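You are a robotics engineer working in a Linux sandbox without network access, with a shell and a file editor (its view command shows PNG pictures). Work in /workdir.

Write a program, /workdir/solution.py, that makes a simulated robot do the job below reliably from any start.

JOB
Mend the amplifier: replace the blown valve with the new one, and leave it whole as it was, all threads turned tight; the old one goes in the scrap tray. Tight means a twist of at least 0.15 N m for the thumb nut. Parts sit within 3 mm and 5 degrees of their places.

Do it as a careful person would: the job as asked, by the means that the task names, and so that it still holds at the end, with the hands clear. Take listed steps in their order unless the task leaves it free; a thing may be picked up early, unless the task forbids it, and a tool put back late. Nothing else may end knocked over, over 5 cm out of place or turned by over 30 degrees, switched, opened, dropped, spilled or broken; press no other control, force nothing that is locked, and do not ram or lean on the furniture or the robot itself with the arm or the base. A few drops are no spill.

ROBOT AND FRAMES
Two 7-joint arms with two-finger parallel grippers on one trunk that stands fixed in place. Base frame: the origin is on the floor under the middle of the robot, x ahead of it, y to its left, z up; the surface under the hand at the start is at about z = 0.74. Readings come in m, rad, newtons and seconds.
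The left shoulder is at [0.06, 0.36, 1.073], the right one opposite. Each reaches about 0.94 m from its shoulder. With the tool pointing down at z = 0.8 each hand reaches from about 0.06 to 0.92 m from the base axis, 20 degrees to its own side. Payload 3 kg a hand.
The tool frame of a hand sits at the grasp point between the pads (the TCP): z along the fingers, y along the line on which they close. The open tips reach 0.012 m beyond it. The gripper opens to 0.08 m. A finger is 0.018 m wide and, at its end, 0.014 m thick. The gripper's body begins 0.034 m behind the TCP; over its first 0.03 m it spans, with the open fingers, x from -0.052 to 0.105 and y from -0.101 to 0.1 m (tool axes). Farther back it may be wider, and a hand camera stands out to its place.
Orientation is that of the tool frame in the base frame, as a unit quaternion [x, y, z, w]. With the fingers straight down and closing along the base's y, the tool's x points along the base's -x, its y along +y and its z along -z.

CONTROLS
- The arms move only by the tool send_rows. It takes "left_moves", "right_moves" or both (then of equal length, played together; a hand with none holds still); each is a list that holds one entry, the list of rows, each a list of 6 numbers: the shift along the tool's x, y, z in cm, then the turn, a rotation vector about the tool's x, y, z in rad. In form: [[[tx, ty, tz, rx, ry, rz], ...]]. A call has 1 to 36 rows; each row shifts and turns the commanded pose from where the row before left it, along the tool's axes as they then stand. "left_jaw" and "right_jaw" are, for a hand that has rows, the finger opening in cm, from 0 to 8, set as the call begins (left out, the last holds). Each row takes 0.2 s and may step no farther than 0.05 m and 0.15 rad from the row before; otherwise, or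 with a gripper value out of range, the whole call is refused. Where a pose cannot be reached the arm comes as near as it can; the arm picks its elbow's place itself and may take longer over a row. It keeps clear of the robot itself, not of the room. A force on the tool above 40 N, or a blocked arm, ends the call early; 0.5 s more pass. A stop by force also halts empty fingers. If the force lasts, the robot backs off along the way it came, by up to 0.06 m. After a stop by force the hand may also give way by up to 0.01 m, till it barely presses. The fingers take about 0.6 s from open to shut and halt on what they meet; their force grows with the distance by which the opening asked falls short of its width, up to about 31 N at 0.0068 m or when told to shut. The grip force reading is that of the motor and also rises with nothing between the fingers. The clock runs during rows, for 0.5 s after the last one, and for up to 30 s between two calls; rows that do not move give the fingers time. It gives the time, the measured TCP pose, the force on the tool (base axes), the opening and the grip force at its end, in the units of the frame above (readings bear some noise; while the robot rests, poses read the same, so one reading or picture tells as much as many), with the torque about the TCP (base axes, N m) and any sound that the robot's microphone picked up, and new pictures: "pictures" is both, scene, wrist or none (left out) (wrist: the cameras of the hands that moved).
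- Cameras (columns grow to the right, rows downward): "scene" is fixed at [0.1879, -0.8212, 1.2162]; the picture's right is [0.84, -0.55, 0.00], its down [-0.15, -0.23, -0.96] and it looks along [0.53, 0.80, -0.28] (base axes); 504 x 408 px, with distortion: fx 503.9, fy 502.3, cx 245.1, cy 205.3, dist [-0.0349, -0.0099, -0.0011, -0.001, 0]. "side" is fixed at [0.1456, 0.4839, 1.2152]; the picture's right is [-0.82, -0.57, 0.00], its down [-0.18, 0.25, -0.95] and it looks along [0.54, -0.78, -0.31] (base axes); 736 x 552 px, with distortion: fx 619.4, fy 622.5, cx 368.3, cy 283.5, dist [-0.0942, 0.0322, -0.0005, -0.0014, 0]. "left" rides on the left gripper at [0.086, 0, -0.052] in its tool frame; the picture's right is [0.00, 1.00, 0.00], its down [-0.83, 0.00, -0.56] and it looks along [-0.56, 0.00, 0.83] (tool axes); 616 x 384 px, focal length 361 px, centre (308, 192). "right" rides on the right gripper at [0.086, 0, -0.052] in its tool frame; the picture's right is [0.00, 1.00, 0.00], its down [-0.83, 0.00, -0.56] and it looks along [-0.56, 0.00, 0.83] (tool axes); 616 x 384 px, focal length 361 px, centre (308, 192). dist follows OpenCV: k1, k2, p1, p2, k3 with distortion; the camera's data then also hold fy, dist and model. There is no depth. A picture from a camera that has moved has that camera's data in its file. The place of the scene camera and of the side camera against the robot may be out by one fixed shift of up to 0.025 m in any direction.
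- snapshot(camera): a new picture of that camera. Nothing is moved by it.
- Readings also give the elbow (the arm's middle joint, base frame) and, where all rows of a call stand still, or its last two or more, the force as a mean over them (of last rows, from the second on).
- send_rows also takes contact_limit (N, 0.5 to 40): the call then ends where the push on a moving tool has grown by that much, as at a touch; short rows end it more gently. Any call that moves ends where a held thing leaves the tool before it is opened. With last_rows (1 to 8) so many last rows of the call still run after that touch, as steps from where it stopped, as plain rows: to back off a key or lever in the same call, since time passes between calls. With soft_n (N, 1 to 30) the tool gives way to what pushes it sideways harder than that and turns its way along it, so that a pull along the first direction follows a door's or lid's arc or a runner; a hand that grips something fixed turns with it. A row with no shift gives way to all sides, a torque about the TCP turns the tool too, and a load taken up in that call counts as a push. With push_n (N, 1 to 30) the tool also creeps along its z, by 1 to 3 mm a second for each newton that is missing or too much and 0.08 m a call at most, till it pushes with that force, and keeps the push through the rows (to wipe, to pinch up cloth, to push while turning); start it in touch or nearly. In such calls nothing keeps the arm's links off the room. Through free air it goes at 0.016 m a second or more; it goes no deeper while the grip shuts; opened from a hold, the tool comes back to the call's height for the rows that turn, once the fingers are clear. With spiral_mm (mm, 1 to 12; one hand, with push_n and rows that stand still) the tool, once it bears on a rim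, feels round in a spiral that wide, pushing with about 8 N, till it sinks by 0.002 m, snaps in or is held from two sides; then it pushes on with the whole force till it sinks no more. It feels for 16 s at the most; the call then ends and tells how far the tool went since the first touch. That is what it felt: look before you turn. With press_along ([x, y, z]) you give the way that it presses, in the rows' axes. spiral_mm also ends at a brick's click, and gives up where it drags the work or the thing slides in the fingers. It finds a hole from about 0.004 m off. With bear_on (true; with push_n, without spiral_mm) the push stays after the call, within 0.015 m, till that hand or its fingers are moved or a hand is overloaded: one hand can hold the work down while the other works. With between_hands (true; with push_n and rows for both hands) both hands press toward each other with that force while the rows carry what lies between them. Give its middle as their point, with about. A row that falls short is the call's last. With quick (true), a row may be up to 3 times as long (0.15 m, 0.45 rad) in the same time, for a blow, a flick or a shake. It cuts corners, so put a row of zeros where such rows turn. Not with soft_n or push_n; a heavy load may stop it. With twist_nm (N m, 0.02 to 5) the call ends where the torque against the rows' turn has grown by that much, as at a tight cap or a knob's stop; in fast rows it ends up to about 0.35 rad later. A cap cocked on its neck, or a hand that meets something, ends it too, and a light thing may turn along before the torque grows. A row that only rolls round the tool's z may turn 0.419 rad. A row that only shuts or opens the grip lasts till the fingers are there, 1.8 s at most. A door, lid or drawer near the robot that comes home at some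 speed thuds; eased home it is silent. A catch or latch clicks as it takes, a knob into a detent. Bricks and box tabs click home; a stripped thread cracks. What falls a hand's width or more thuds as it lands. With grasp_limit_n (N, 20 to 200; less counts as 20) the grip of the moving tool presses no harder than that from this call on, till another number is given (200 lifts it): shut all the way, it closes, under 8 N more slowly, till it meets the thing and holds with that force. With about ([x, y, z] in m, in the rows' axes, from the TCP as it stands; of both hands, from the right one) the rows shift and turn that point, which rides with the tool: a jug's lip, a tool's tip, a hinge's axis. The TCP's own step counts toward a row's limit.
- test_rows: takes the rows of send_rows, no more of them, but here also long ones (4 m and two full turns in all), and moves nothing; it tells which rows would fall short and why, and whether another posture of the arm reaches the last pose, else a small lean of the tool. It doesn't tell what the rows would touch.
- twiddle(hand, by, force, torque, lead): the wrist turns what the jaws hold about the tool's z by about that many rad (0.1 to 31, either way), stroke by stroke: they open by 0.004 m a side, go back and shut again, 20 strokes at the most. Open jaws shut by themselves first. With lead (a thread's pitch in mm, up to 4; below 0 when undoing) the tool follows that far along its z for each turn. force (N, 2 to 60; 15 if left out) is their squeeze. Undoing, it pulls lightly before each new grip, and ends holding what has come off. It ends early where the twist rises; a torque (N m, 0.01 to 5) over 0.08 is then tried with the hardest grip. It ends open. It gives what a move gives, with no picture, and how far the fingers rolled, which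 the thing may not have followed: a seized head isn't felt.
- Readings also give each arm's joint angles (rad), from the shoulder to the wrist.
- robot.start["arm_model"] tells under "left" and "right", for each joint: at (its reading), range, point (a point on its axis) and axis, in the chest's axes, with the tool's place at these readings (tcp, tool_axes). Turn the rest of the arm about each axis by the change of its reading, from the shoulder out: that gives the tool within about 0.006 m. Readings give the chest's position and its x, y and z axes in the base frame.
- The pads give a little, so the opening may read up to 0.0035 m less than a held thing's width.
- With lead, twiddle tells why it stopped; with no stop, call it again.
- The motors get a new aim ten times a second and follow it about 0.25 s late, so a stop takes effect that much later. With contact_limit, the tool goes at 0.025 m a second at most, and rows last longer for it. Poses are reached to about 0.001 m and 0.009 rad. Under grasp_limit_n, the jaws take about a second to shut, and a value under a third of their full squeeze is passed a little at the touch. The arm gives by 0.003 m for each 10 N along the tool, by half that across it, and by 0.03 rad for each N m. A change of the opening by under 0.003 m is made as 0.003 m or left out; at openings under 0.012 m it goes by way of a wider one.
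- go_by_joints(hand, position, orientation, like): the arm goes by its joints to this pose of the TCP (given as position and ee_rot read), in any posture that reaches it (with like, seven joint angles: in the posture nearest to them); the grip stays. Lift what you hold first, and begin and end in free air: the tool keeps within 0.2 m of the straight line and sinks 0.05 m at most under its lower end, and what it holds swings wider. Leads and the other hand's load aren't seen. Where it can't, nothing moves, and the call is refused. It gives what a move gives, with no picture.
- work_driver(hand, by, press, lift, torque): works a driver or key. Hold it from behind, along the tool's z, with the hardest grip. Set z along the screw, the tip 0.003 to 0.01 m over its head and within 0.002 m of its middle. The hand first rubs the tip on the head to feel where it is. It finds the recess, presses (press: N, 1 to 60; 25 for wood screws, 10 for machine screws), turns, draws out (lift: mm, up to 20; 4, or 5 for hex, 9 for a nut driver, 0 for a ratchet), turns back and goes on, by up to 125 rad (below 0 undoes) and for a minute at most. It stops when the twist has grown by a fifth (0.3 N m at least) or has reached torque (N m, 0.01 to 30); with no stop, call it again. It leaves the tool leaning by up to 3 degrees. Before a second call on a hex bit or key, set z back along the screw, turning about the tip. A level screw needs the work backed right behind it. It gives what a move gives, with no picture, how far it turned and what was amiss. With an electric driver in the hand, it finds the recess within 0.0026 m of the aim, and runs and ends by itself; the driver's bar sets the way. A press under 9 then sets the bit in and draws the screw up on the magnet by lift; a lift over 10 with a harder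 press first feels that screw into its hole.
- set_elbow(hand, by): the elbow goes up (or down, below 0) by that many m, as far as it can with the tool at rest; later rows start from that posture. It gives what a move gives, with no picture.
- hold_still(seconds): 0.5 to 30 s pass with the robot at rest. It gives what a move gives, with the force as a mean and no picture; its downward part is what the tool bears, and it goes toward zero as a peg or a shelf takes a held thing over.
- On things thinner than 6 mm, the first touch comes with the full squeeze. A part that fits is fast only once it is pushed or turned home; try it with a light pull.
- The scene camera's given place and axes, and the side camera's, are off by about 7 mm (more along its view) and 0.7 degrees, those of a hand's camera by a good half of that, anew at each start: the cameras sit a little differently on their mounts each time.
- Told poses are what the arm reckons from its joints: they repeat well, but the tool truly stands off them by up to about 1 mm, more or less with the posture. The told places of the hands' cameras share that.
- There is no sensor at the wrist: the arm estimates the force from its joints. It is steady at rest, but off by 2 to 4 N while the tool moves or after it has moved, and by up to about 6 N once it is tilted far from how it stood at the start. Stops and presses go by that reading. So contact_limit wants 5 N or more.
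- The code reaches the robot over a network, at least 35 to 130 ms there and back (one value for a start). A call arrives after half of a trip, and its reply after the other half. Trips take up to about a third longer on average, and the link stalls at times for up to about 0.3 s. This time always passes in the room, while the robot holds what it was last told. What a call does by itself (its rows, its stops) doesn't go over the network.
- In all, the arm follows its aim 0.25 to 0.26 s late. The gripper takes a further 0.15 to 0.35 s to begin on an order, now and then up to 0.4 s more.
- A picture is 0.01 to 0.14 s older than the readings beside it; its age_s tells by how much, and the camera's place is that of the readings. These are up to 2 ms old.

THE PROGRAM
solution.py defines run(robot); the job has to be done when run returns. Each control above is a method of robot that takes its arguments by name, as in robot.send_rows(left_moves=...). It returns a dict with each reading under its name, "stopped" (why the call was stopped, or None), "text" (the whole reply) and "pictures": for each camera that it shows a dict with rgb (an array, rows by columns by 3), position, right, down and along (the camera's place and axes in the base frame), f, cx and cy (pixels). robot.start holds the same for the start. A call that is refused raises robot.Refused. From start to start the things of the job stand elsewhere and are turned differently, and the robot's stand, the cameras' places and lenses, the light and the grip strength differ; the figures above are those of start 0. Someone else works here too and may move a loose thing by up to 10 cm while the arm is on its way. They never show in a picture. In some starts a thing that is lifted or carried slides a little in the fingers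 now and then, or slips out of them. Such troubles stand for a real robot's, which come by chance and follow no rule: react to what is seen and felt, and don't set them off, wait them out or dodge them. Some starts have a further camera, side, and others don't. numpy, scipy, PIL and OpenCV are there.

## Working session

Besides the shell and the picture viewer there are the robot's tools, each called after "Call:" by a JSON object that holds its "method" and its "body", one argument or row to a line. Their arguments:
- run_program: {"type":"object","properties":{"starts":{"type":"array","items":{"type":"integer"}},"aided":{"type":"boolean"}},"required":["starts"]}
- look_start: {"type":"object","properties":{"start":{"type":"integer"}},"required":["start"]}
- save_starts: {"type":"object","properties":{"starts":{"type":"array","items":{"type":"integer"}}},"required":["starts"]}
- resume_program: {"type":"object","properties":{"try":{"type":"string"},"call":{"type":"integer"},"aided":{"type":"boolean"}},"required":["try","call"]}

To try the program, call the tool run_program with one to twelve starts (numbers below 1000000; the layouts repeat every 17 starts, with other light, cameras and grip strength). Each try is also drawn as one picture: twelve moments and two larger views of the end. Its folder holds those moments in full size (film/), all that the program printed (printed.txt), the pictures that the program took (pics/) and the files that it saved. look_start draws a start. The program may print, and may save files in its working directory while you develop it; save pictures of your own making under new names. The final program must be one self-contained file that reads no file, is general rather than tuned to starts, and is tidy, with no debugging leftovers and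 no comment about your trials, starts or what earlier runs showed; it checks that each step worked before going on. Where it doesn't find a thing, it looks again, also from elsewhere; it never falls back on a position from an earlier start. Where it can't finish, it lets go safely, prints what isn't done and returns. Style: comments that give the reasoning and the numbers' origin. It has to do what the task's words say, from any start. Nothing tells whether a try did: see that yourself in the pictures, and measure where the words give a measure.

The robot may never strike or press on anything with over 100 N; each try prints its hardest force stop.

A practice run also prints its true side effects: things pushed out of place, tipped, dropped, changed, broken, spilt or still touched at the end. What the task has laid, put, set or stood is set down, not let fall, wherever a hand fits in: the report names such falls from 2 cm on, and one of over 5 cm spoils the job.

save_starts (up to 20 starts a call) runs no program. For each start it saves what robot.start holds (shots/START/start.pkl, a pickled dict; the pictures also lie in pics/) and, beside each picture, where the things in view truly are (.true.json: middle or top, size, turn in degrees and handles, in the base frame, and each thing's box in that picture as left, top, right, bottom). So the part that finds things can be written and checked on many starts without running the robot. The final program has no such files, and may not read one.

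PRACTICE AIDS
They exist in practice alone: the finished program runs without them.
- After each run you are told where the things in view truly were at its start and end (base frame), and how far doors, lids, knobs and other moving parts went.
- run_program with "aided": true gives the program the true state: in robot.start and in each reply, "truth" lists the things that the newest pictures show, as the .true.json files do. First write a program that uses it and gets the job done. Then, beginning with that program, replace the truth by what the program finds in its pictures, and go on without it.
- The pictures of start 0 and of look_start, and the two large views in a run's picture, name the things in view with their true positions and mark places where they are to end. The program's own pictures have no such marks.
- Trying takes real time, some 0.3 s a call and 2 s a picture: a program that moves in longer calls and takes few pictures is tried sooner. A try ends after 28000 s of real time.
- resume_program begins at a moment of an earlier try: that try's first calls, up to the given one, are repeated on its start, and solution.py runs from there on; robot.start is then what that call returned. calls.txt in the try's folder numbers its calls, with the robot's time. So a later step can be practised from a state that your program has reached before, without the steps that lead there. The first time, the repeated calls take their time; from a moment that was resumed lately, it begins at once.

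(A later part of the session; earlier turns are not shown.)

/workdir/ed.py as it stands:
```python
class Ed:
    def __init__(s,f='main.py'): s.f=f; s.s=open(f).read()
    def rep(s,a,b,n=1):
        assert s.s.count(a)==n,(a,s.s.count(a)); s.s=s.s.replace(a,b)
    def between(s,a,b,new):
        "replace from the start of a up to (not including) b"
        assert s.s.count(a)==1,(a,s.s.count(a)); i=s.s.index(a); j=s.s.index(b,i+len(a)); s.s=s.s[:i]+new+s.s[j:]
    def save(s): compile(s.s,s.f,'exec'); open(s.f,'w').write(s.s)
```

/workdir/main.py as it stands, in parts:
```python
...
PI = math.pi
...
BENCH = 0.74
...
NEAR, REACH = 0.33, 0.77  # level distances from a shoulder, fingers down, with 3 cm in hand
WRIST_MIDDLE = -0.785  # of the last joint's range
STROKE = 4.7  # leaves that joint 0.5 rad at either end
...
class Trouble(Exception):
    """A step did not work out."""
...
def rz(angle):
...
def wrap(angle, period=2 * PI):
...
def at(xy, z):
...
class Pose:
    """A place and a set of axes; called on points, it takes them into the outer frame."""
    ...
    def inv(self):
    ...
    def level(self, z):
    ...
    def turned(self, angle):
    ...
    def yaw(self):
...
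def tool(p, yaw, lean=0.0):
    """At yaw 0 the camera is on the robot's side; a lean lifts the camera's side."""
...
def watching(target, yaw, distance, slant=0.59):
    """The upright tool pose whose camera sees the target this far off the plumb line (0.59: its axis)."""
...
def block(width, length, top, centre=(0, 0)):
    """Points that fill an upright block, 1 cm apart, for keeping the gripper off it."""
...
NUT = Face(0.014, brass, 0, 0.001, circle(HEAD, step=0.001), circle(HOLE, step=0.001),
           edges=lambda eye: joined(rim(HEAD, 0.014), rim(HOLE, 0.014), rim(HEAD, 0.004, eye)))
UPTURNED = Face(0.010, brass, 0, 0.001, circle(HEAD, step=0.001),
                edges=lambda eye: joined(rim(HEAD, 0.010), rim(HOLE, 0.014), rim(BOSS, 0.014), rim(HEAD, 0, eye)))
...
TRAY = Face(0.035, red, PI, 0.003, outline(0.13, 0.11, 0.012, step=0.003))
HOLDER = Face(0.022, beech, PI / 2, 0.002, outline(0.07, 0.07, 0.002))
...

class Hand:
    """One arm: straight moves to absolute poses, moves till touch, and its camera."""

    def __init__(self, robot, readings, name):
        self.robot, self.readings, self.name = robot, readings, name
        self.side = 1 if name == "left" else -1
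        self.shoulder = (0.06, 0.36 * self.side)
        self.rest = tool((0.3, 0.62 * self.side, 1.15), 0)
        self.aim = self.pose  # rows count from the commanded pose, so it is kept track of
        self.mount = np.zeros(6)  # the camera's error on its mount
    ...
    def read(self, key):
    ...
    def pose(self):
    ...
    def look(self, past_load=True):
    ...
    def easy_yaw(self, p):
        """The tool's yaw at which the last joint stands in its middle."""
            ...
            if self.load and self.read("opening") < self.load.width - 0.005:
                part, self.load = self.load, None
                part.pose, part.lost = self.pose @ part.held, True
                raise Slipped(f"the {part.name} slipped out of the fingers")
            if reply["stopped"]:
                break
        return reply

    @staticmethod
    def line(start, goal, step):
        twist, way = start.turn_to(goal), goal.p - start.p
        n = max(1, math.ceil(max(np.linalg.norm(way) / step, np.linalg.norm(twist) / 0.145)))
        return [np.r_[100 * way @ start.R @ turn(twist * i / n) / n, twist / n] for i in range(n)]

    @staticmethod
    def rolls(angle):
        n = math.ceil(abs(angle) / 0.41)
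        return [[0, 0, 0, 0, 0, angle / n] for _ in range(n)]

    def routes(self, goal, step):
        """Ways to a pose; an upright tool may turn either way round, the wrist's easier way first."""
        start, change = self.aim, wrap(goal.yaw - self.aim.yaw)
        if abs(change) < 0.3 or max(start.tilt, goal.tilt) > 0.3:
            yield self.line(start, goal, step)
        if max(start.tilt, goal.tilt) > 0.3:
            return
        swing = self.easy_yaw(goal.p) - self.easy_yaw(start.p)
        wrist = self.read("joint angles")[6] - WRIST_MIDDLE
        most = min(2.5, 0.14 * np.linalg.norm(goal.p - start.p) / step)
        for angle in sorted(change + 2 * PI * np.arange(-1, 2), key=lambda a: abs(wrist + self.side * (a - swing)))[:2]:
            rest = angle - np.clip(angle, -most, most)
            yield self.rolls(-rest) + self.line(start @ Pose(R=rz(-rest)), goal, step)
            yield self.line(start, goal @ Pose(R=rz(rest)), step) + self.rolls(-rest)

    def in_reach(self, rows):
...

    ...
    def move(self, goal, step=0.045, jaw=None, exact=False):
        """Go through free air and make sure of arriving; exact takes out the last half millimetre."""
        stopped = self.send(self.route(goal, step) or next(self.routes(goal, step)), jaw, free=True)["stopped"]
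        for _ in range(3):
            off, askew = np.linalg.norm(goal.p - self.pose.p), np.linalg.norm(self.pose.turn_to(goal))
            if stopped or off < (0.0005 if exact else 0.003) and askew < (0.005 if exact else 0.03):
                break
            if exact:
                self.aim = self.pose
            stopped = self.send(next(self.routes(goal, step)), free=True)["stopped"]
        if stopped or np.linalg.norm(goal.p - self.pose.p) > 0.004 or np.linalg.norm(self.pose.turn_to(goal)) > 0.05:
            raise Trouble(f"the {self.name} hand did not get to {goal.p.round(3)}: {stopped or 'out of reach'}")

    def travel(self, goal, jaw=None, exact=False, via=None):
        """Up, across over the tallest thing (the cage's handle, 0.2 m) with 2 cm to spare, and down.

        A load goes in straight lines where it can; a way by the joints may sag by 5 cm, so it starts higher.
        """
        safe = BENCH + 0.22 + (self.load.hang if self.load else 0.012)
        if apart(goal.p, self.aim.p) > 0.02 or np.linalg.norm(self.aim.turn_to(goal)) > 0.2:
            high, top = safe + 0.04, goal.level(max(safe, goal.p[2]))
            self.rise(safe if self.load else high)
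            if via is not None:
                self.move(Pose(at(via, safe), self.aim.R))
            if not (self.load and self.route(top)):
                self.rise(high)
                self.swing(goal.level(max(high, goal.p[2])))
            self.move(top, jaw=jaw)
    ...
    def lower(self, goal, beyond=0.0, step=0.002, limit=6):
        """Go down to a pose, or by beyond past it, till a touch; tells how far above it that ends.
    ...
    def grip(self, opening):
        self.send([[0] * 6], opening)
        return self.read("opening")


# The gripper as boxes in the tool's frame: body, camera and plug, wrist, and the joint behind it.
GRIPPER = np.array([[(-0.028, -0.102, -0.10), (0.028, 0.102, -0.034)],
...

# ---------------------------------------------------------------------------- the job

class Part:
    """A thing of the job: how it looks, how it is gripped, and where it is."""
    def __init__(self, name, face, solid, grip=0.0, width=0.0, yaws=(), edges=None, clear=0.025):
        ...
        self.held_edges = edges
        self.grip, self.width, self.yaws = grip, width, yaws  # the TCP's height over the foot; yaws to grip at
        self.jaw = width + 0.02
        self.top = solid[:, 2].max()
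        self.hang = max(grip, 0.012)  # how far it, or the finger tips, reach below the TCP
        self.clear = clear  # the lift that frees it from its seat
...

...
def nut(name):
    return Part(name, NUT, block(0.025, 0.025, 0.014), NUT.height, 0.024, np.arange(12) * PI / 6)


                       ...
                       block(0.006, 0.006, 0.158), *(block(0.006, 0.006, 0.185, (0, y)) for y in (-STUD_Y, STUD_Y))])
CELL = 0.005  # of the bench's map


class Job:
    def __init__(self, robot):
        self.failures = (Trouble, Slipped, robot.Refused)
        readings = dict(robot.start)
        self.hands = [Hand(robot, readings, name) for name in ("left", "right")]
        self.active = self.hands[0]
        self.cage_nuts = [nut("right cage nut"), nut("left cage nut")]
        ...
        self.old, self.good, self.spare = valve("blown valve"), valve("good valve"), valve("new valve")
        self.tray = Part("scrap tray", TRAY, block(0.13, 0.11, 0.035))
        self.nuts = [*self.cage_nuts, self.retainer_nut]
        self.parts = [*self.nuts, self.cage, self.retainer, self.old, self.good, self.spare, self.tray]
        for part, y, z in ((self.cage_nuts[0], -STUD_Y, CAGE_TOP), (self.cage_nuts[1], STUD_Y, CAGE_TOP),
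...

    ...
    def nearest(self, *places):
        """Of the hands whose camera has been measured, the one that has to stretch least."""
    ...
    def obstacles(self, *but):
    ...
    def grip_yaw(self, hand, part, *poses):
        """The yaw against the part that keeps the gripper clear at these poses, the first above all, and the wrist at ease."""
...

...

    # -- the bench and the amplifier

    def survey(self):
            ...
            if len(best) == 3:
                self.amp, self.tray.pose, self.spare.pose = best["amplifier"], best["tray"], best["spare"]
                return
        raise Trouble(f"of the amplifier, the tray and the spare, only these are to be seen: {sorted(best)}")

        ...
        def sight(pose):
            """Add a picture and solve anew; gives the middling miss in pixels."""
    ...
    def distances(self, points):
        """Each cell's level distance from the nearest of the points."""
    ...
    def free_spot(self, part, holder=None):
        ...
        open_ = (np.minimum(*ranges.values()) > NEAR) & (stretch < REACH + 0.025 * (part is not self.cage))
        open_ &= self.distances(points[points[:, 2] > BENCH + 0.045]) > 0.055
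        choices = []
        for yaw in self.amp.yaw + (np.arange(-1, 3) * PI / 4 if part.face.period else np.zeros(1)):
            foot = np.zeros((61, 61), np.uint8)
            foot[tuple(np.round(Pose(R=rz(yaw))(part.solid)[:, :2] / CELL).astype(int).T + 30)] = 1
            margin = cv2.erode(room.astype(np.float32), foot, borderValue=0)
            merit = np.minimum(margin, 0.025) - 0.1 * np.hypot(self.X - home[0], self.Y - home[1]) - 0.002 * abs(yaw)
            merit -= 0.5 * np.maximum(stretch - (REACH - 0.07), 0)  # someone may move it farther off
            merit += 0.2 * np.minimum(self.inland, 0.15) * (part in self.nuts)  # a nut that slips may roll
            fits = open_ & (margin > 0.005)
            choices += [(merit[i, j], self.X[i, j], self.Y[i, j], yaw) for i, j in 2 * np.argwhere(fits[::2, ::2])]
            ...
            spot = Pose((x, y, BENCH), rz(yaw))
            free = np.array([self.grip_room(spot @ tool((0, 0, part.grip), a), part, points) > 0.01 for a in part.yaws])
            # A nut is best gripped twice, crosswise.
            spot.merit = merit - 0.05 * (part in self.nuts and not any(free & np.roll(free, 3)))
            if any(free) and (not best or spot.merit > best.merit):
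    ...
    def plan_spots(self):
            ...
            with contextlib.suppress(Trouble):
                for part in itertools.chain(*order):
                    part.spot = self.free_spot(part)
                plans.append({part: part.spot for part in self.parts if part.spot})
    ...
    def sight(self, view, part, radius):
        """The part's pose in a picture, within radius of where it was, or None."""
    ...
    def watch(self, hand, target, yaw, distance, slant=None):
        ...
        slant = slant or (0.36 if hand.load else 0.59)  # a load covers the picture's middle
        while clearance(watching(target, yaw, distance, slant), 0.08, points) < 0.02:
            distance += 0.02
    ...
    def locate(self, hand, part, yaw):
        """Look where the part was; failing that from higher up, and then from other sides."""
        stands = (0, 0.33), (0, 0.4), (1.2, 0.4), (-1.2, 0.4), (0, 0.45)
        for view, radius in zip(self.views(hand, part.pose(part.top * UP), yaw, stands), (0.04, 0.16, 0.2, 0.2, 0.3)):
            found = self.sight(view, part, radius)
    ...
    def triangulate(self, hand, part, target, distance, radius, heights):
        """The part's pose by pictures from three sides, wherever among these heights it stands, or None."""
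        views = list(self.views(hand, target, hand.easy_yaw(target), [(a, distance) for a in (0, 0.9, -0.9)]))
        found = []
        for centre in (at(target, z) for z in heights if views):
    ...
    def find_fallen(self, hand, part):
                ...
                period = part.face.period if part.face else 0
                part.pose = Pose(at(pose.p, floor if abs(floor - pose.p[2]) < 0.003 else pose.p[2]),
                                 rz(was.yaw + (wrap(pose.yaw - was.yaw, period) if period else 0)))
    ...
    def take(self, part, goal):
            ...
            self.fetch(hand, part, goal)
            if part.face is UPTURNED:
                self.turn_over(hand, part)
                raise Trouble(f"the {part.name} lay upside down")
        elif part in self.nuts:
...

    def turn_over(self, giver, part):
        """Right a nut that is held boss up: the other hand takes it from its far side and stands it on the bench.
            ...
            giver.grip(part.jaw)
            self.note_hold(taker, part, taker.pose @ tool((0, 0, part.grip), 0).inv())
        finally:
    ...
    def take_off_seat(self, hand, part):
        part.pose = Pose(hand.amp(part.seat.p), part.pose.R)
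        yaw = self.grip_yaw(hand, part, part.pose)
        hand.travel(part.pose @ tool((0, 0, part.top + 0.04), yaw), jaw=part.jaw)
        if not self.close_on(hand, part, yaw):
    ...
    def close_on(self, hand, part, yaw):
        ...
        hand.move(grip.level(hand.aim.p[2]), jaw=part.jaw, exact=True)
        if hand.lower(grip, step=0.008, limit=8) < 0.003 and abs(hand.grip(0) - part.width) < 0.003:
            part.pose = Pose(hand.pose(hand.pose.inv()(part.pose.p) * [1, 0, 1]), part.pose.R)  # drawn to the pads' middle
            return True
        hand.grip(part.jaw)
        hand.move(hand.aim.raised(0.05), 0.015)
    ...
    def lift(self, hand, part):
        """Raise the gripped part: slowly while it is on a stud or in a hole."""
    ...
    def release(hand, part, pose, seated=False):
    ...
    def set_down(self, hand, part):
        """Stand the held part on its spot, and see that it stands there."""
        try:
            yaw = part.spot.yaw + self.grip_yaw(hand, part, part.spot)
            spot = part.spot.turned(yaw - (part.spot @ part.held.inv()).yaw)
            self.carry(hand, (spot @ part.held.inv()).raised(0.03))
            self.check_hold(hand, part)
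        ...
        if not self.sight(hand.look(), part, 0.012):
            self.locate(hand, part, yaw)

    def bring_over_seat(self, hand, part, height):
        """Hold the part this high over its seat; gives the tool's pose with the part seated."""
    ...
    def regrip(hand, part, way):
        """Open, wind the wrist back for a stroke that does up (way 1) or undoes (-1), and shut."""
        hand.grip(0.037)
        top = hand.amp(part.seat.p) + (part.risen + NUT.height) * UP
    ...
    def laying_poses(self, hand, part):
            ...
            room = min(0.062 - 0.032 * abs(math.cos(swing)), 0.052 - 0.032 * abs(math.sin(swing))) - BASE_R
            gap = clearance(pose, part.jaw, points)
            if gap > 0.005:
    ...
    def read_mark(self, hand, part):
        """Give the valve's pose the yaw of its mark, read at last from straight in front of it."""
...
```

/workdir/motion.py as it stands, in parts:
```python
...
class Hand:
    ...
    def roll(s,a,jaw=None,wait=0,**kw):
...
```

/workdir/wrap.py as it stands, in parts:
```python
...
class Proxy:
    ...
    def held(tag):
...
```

View /workdir/v/o.png

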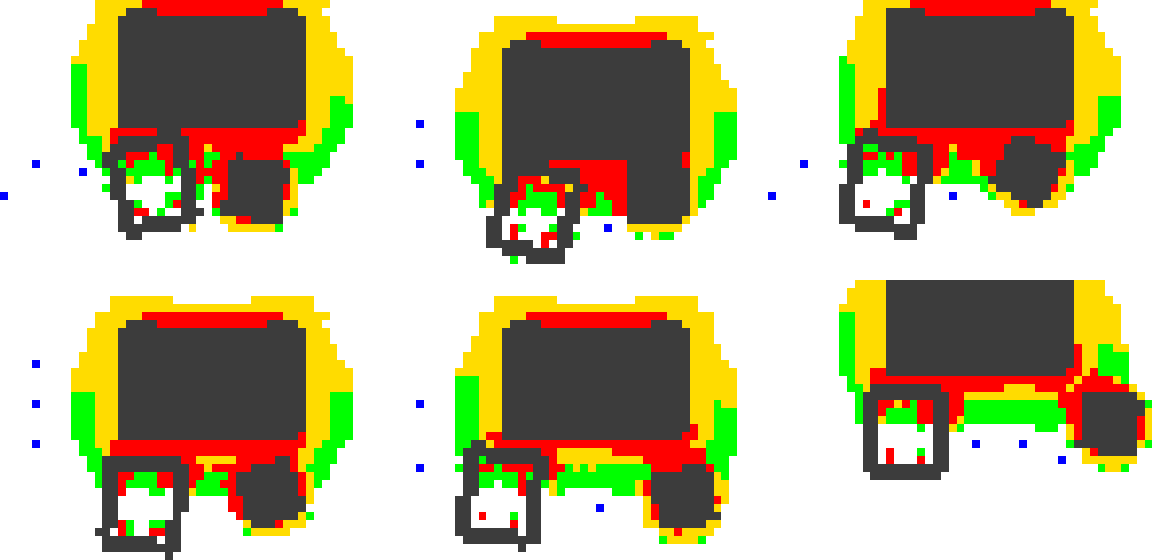

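```bash
cd /workdir; cat > e7.py <<'E'
from ed import Ed
e=Ed()
# --- gripper model
e.between("# The gripper as boxes in the tool's frame","# ---------------------------------------------------------------------------- the job",'''    def clearance(self, pose, opening, points):
        """How far the gripper and the wrist stay from the points, at this pose and with the fingers this wide."""
        fingers = np.array([[(-0.01, y - 0.008, -0.034), (0.01, y + 0.008, 0.012)]
                            for y in (-opening / 2 - 0.008, opening / 2 + 0.008)])
        local, elbow = pose.inv()(points), pose.inv()(at(self.shoulder, ELBOW_HEIGHT))
        gaps = [np.linalg.norm(np.maximum(np.maximum(low - local, local - high), 0), axis=1) for low, high in [*GRIPPER, *fingers]]
        # The last joint but one is a drum that lies crosswise on the elbow's side (its place: from arm_model).
        x, y, z = (local @ rz(math.atan2(elbow[1], elbow[0])) - [0.088, 0, -0.207]).T
        gaps.append(np.hypot(np.maximum(np.hypot(x, z) - 0.052, 0), np.maximum(abs(y) - 0.12, 0)))
        return np.min(gaps, initial=1.0)


''')
e.rep('''        return self.read("opening")


    def clearance''','''        return self.read("opening")

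    def clearance''')
e.rep('''class Hand:
''','''# The gripper as boxes in the tool's frame: its body, the camera and the plug opposite, and the wrist.
GRIPPER = np.array([[(-0.028, -0.102, -0.10), (0.028, 0.102, -0.034)],
                    [(-0.052, -0.025, -0.11), (0.105, 0.025, -0.036)],
                    [(-0.050, -0.050, -0.28), (0.050, 0.050, -0.100)]])


class Hand:
''')
e.rep('''WRIST_MIDDLE = ''','''ELBOW_HEIGHT = 1.35  # with the upper arm about upright
WRIST_MIDDLE = ''')
e.rep("while clearance(watching(","while hand.clearance(watching(")
e.rep("gap = clearance(pose, part.jaw, points)","gap = hand.clearance(pose, part.jaw, points)")
# --- parts
e.rep('''        self.jaw = width + 0.02
''','''        self.jaw = width + 0.02
        self.holds = [tool((0, 0, grip), 0)]  # the tool's poses against it, but for their yaw; the best first
''')
e.rep('''    return Part(name, NUT, block(0.025, 0.025, 0.014), NUT.height, 0.024, np.arange(12) * PI / 6)
''','''    part = Part(name, NUT, block(0.025, 0.025, 0.014), NUT.height, 0.024, np.arange(24) * PI / 12)
    # One that has come to lie close to a tall thing takes narrow fingers and a hand that leans
    # away, at most till the camera (-0.35) or the plug (0.7) is 1 cm over the bench.
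    part.jaw = 0.037
    part.holds += [tool((0, 0, 0.017), 0, lean) for lean in (0.2, -0.2, -0.35, 0.45, 0.7)]
    return part
''')
e.rep('''        self.tray = Part("scrap tray", TRAY, block(0.13, 0.11, 0.035))
''','''        tub = [p for p in block(0.13, 0.11, 0.035) if p[2] == 0 or abs(p[0]) > 0.06 or abs(p[1]) > 0.05]
        self.tray = Part("scrap tray", TRAY, np.array(tub))
        self.holder = Part("valve holder", HOLDER, block(0.07, 0.07, HOLDER.height))
''')
e.rep("self.good, self.spare, self.tray]","self.good, self.spare, self.tray, self.holder]")
e.rep('''best["amplifier"], best["tray"], best["spare"]
''','''best["amplifier"], best["tray"], best["spare"]
                self.holder.pose = self.spare.pose.level(BENCH)
''')
# --- grips
e.between("    @staticmethod\n    def grip_room(","    # -- the bench and the amplifier",'''    @staticmethod
    def grip_room(hand, grip, part, points):
        """The gripper's clearance in a grip from above; what lies under its tips is not in the way."""
        near = (points[:, 2] > grip.p[2] - 0.011) & (np.hypot(*(points - grip.p).T[:2]) < 0.2 + 0.2 * grip.tilt)
        return hand.clearance(grip, part.jaw, points[near])

    def choose_grip(self, hand, part, *poses, holds=None):
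        """The tool's pose against the part: clear of things at these poses, the first above all, with the wrist at ease."""
        known = self.obstacles(part)

        def merit(grip):
            grips = [pose @ grip for pose in poses]
            sure, unsure = ([min(0.012, self.grip_room(hand, g, part, p)) for g in grips] for p in (known, self.clutter))
            strain = max(abs(wrap(g.yaw - hand.easy_yaw(g.p))) for g in grips)
            return 2 * (sure[0] + min(sure)) + 0.5 * min(unsure) - 0.001 * strain - 0.01 * (strain > 2.6)

        choices = [max((Pose(R=rz(yaw - hold.yaw)) @ hold for yaw in part.yaws), key=merit) for hold in holds or part.holds]
        # What is taken for clutter may be flat, or a shadow; the hand goes down by feel.
        for points, grip in itertools.product((np.vstack([known, self.clutter]), known), choices):
            if self.grip_room(hand, poses[0] @ grip, part, points) > 0.002:
                return grip
        raise Trouble(f"there is no room for the gripper at the {part.name}")

''')
e.between("        for _ in range(3):\n            self.locate(hand, part, part.pose.yaw","    def turn_over(",'''        for _ in range(3):
            self.locate(hand, part, (part.pose @ self.choose_grip(hand, part, part.pose)).yaw)
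            if part is self.spare:
                self.read_mark(hand, part)
            grip = self.choose_grip(hand, part, part.pose, part.pose.turned(PI / 2) if part in self.nuts else goal)
            self.hover(hand, part, grip)
            found = self.sight(hand.look(), part, 0.012)
            if found:  # or else it has been moved meanwhile
                part.pose = found
                if self.close_on(hand, part, grip) and (part not in self.nuts or self.grip_across(hand, part, grip)):
                    return self.lift(hand, part)
        part.lost = True
        raise Trouble(f"could not pick up the {part.name}")

    def grip_across(self, hand, part, grip):
        """Take the nut anew from the side: the pads centre it to 0.3 mm, a picture along them only to 1.5 mm."""
        grip = grip.turned(PI / 2)
        if grip.tilt > 0.1 or self.grip_room(hand, part.pose @ grip, part, self.obstacles(part)) < 0.004:
            return True
        self.release(hand, part, part.pose)
        self.hover(hand, part, grip)
        return self.close_on(hand, part, grip)

''')
e.between("        yaw = self.grip_yaw(hand, part, part.pose)\n        hand.travel(","        if hand.lower(grip, step=0.008, limit=8) < 0.003 and",'''        grip = self.choose_grip(hand, part, part.pose)
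        self.hover(hand, part, grip)
        if not self.close_on(hand, part, grip):
            raise Trouble(f"could not take hold of the {part.name}")
        self.lift(hand, part)

    @staticmethod
    def hover(hand, part, grip):
        hand.travel(part.pose @ grip.level(part.top + 0.04), jaw=part.jaw)

    def close_on(self, hand, part, grip):
        """From just above the part: go down, shut the fingers, and tell whether they hold it."""
        grip = part.pose @ grip
        hand.move(grip.level(hand.aim.p[2]), jaw=part.jaw, exact=True)
''')
e.rep('''            if part.face is UPTURNED:
                self.turn_over(hand, part)
''','''            if hand.pose.tilt > 0.1:
                self.set_down(hand, part)
                raise Trouble(f"the {part.name} lay too close to something for an upright grip")
            if part.face is UPTURNED:
                self.turn_over(hand, part)
''')
e.rep('''            yaw = part.spot.yaw + self.grip_yaw(hand, part, part.spot)
            spot = part.spot.turned(yaw - (part.spot @ part.held.inv()).yaw)
''','''            spot = part.spot @ self.choose_grip(hand, part, part.spot, holds=[part.held.inv()]) @ part.held
''')
e.rep('''            self.locate(hand, part, yaw)

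    def bring_over''','''            self.locate(hand, part, goal.yaw)

    def bring_over''')
e.rep("taker.pose @ tool((0, 0, part.grip), 0).inv()","taker.pose @ part.holds[0].inv()")
e.rep("hand.grip(0.037)","hand.grip(part.jaw)",2)
# --- spots
e.rep('''        open_ &= self.distances(points[points[:, 2] > BENCH + 0.045]) > 0.055
        choices = []
''','''        tall = self.distances(points[points[:, 2] > BENCH + 0.045])  # from what reaches up to the gripper's body
        body = block(0.2, 0.056, 0) if part is self.retainer else block(0.08, 0.08, 0)
        choices = []
''')
e.rep('''            foot = np.zeros((61, 61), np.uint8)
            foot[tuple(np.round(Pose(R=rz(yaw))(part.solid)[:, :2] / CELL).astype(int).T + 30)] = 1
            margin = cv2.erode(room.astype(np.float32), foot, borderValue=0)
''','''            margin = least_under(room, part.solid, yaw)
''')
e.rep('''            merit -= 0.5 * np.maximum(stretch - (REACH - 0.07), 0)  # someone may move it farther off
''','''            # Someone may move it farther off, or up to something tall.
            merit -= 0.5 * np.maximum(stretch - (REACH - 0.07), 0)
            merit -= 0.3 * np.maximum(0.08 - least_under(tall, body, yaw), 0) * (part is not self.cage)
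''')
e.rep("fits = open_ & (margin > 0.005)","fits = open_ & (margin > 0.005) & (tall > 0.055)")
e.rep('''            free = np.array([self.grip_room(spot @ tool((0, 0, part.grip), a), part, points) > 0.01 for a in part.yaws])
''','''            hand = holder or self.nearest(spot.p, home)
            free = np.array([self.grip_room(hand, spot @ part.holds[0].turned(a), part, points) > 0.01 for a in part.yaws])
''')
e.rep("np.roll(free, 3)","np.roll(free, len(free) // 4)")
e.rep('''                for part in itertools.chain(*order):
''','''                for part in itertools.chain(*order, [self.retainer, self.retainer_nut]):  # these two reckon with the cage
''')
e.rep('''CELL = 0.005  # of the bench's map
''','''CELL = 0.005  # of the bench's map


def least_under(field, solid, yaw):
    """For each cell of a map, its least value under a solid that stands there at this yaw."""
    foot = np.zeros((61, 61), np.uint8)
    foot[tuple(np.round(Pose(R=rz(yaw))(solid)[:, :2] / CELL).astype(int).T + 30)] = 1
    return cv2.erode(field.astype(np.float32), foot, borderValue=0)
''')
# --- looking for what fell
e.rep('''        stands = (0, 0.33), (0, 0.4), (1.2, 0.4), (-1.2, 0.4), (0, 0.45)
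''','''        stands = (0, 0.33), *((swing, 0.4) for swing in (0, 1.2, -1.2, 2.4, -2.4))
''')
e.rep("(0.04, 0.16, 0.2, 0.2, 0.3)","(0.04, 0.16, 0.2, 0.2, 0.3, 0.3)")
e.rep('''        views = list(self.views(hand, target, hand.easy_yaw(target), [(a, distance) for a in (0, 0.9, -0.9)]))
''','''        stands = [(swing, distance) for swing in (0, 0.9, -0.9, 1.8, -1.8, 2.7)]
        views = list(itertools.islice(self.views(hand, target, hand.easy_yaw(target), stands), 3))
''')
e.rep("floor if abs(floor - pose.p[2]) < 0.003 else pose.p[2]","floor if abs(floor - pose.p[2]) < 0.003 else max(pose.p[2], BENCH)")
e.save()
E
python3 e7.py; grep -n "grip_yaw\|[^.]clearance(" main.py; python3 -m pyflakes main.py 2>&1 | head; sed -i 's/; j.amp,j.tray.pose,j.spare.pose=b\[.a.\],b\[.t.\],b\[.s.\]/&; j.holder.pose=j.spare.pose.level(BENCH)/' t21.py; time python3 t21.py 026_start{1,3,4,5,8,9,10,11,12,13,14,15} 020_start{0,2,6} 022_start7
```

```text
660:    def clearance(self, pose, opening, points):
python3.13: No module named pyflakes
026_start1  ['left', 'right'] 20.6 [0.37, 0.42, 0.38, 0.2, 0.32] [-0.028, -0.018, 0.017, 0.035, 0.013]
026_start3  ['right'] 11.0 [0.43, 0.59, 0.23, 0.14, 0.22] [-0.023, -0.069, 0.021, 0.028, 0.012]
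026_start4  ['right'] 25.7 [0.37, 0.25, 0.21, 0.4, 0.19] [-0.015, -0.026, 0.018, 0.015, -0.005]
026_start5  ['left', 'right'] 33.2 [0.3, 0.41, 0.15, 0.37, 0.23] [-0.008, -0.019, 0.027, 0.018, 0.014]
026_start8  ['right'] 17.3 [0.35, 0.13, 0.13, 0.39, 0.24] [-0.018, -0.026, 0.009, 0.016, 0.005]
026_start9  ['right'] 12.7 [0.38, 0.13, 0.15, 0.42, 0.23] [-0.016, -0.007, 0.025, 0.011, -0.021]
026_start10  ['left', 'right'] 30.9 [0.31, 0.26, 0.25, 0.38, 0.51] [-0.009, -0.03, 0.02, 0.017, 0.004]
026_start11  ['left', 'right'] 19.0 [0.5, 0.14, 0.17, 0.19, 0.3] [-0.025, -0.003, 0.02, 0.036, 0.025]
026_start12  ['left', 'right'] 18.8 [0.32, 0.23, 0.39, 0.22, 0.17] [-0.01, -0.018, 0.015, 0.026, 0.012]
026_start13  ['left', 'right'] 2.6 [0.48, 0.22, 0.24, 0.18, 0.29] [-0.023, -0.007, 0.017, 0.037, 0.026]
026_start14  ['left', 'right'] 8.0 [0.38, 0.14, 0.16, 0.18, 0.29] [-0.016, -0.006, 0.026, 0.035, 0.024]
026_start15  ['left', 'right'] 36.5 [0.31, 0.47, 0.19, 0.37, 0.5] [-0.009, -0.022, 0.012, 0.018, 0.005]
020_start0  ['right'] 26.9 [0.49, 0.32, 0.39, 0.25, 0.24] [-0.024, -0.058, 0.014, 0.019, 0.012]
020_start2  ['left', 'right'] 4.5 [0.3, 0.39, 0.32, 0.13, 0.45] [-0.009, -0.017, 0.011, 0.024, 0.009]
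020_start6  ['left', 'right'] 20.5 [0.47, 0.34, 0.37, 0.18, 0.28] [-0.022, -0.027, 0.018, 0.037, 0.027]
022_start7  ['left', 'right'] 10.2 [0.5, 0.2, 0.17, 0.19, 0.3] [-0.029, -0.022, 0.022, 0.036, 0.024]
real	5m1.544s
user	4m58.763s
sys	0m0.272s
```

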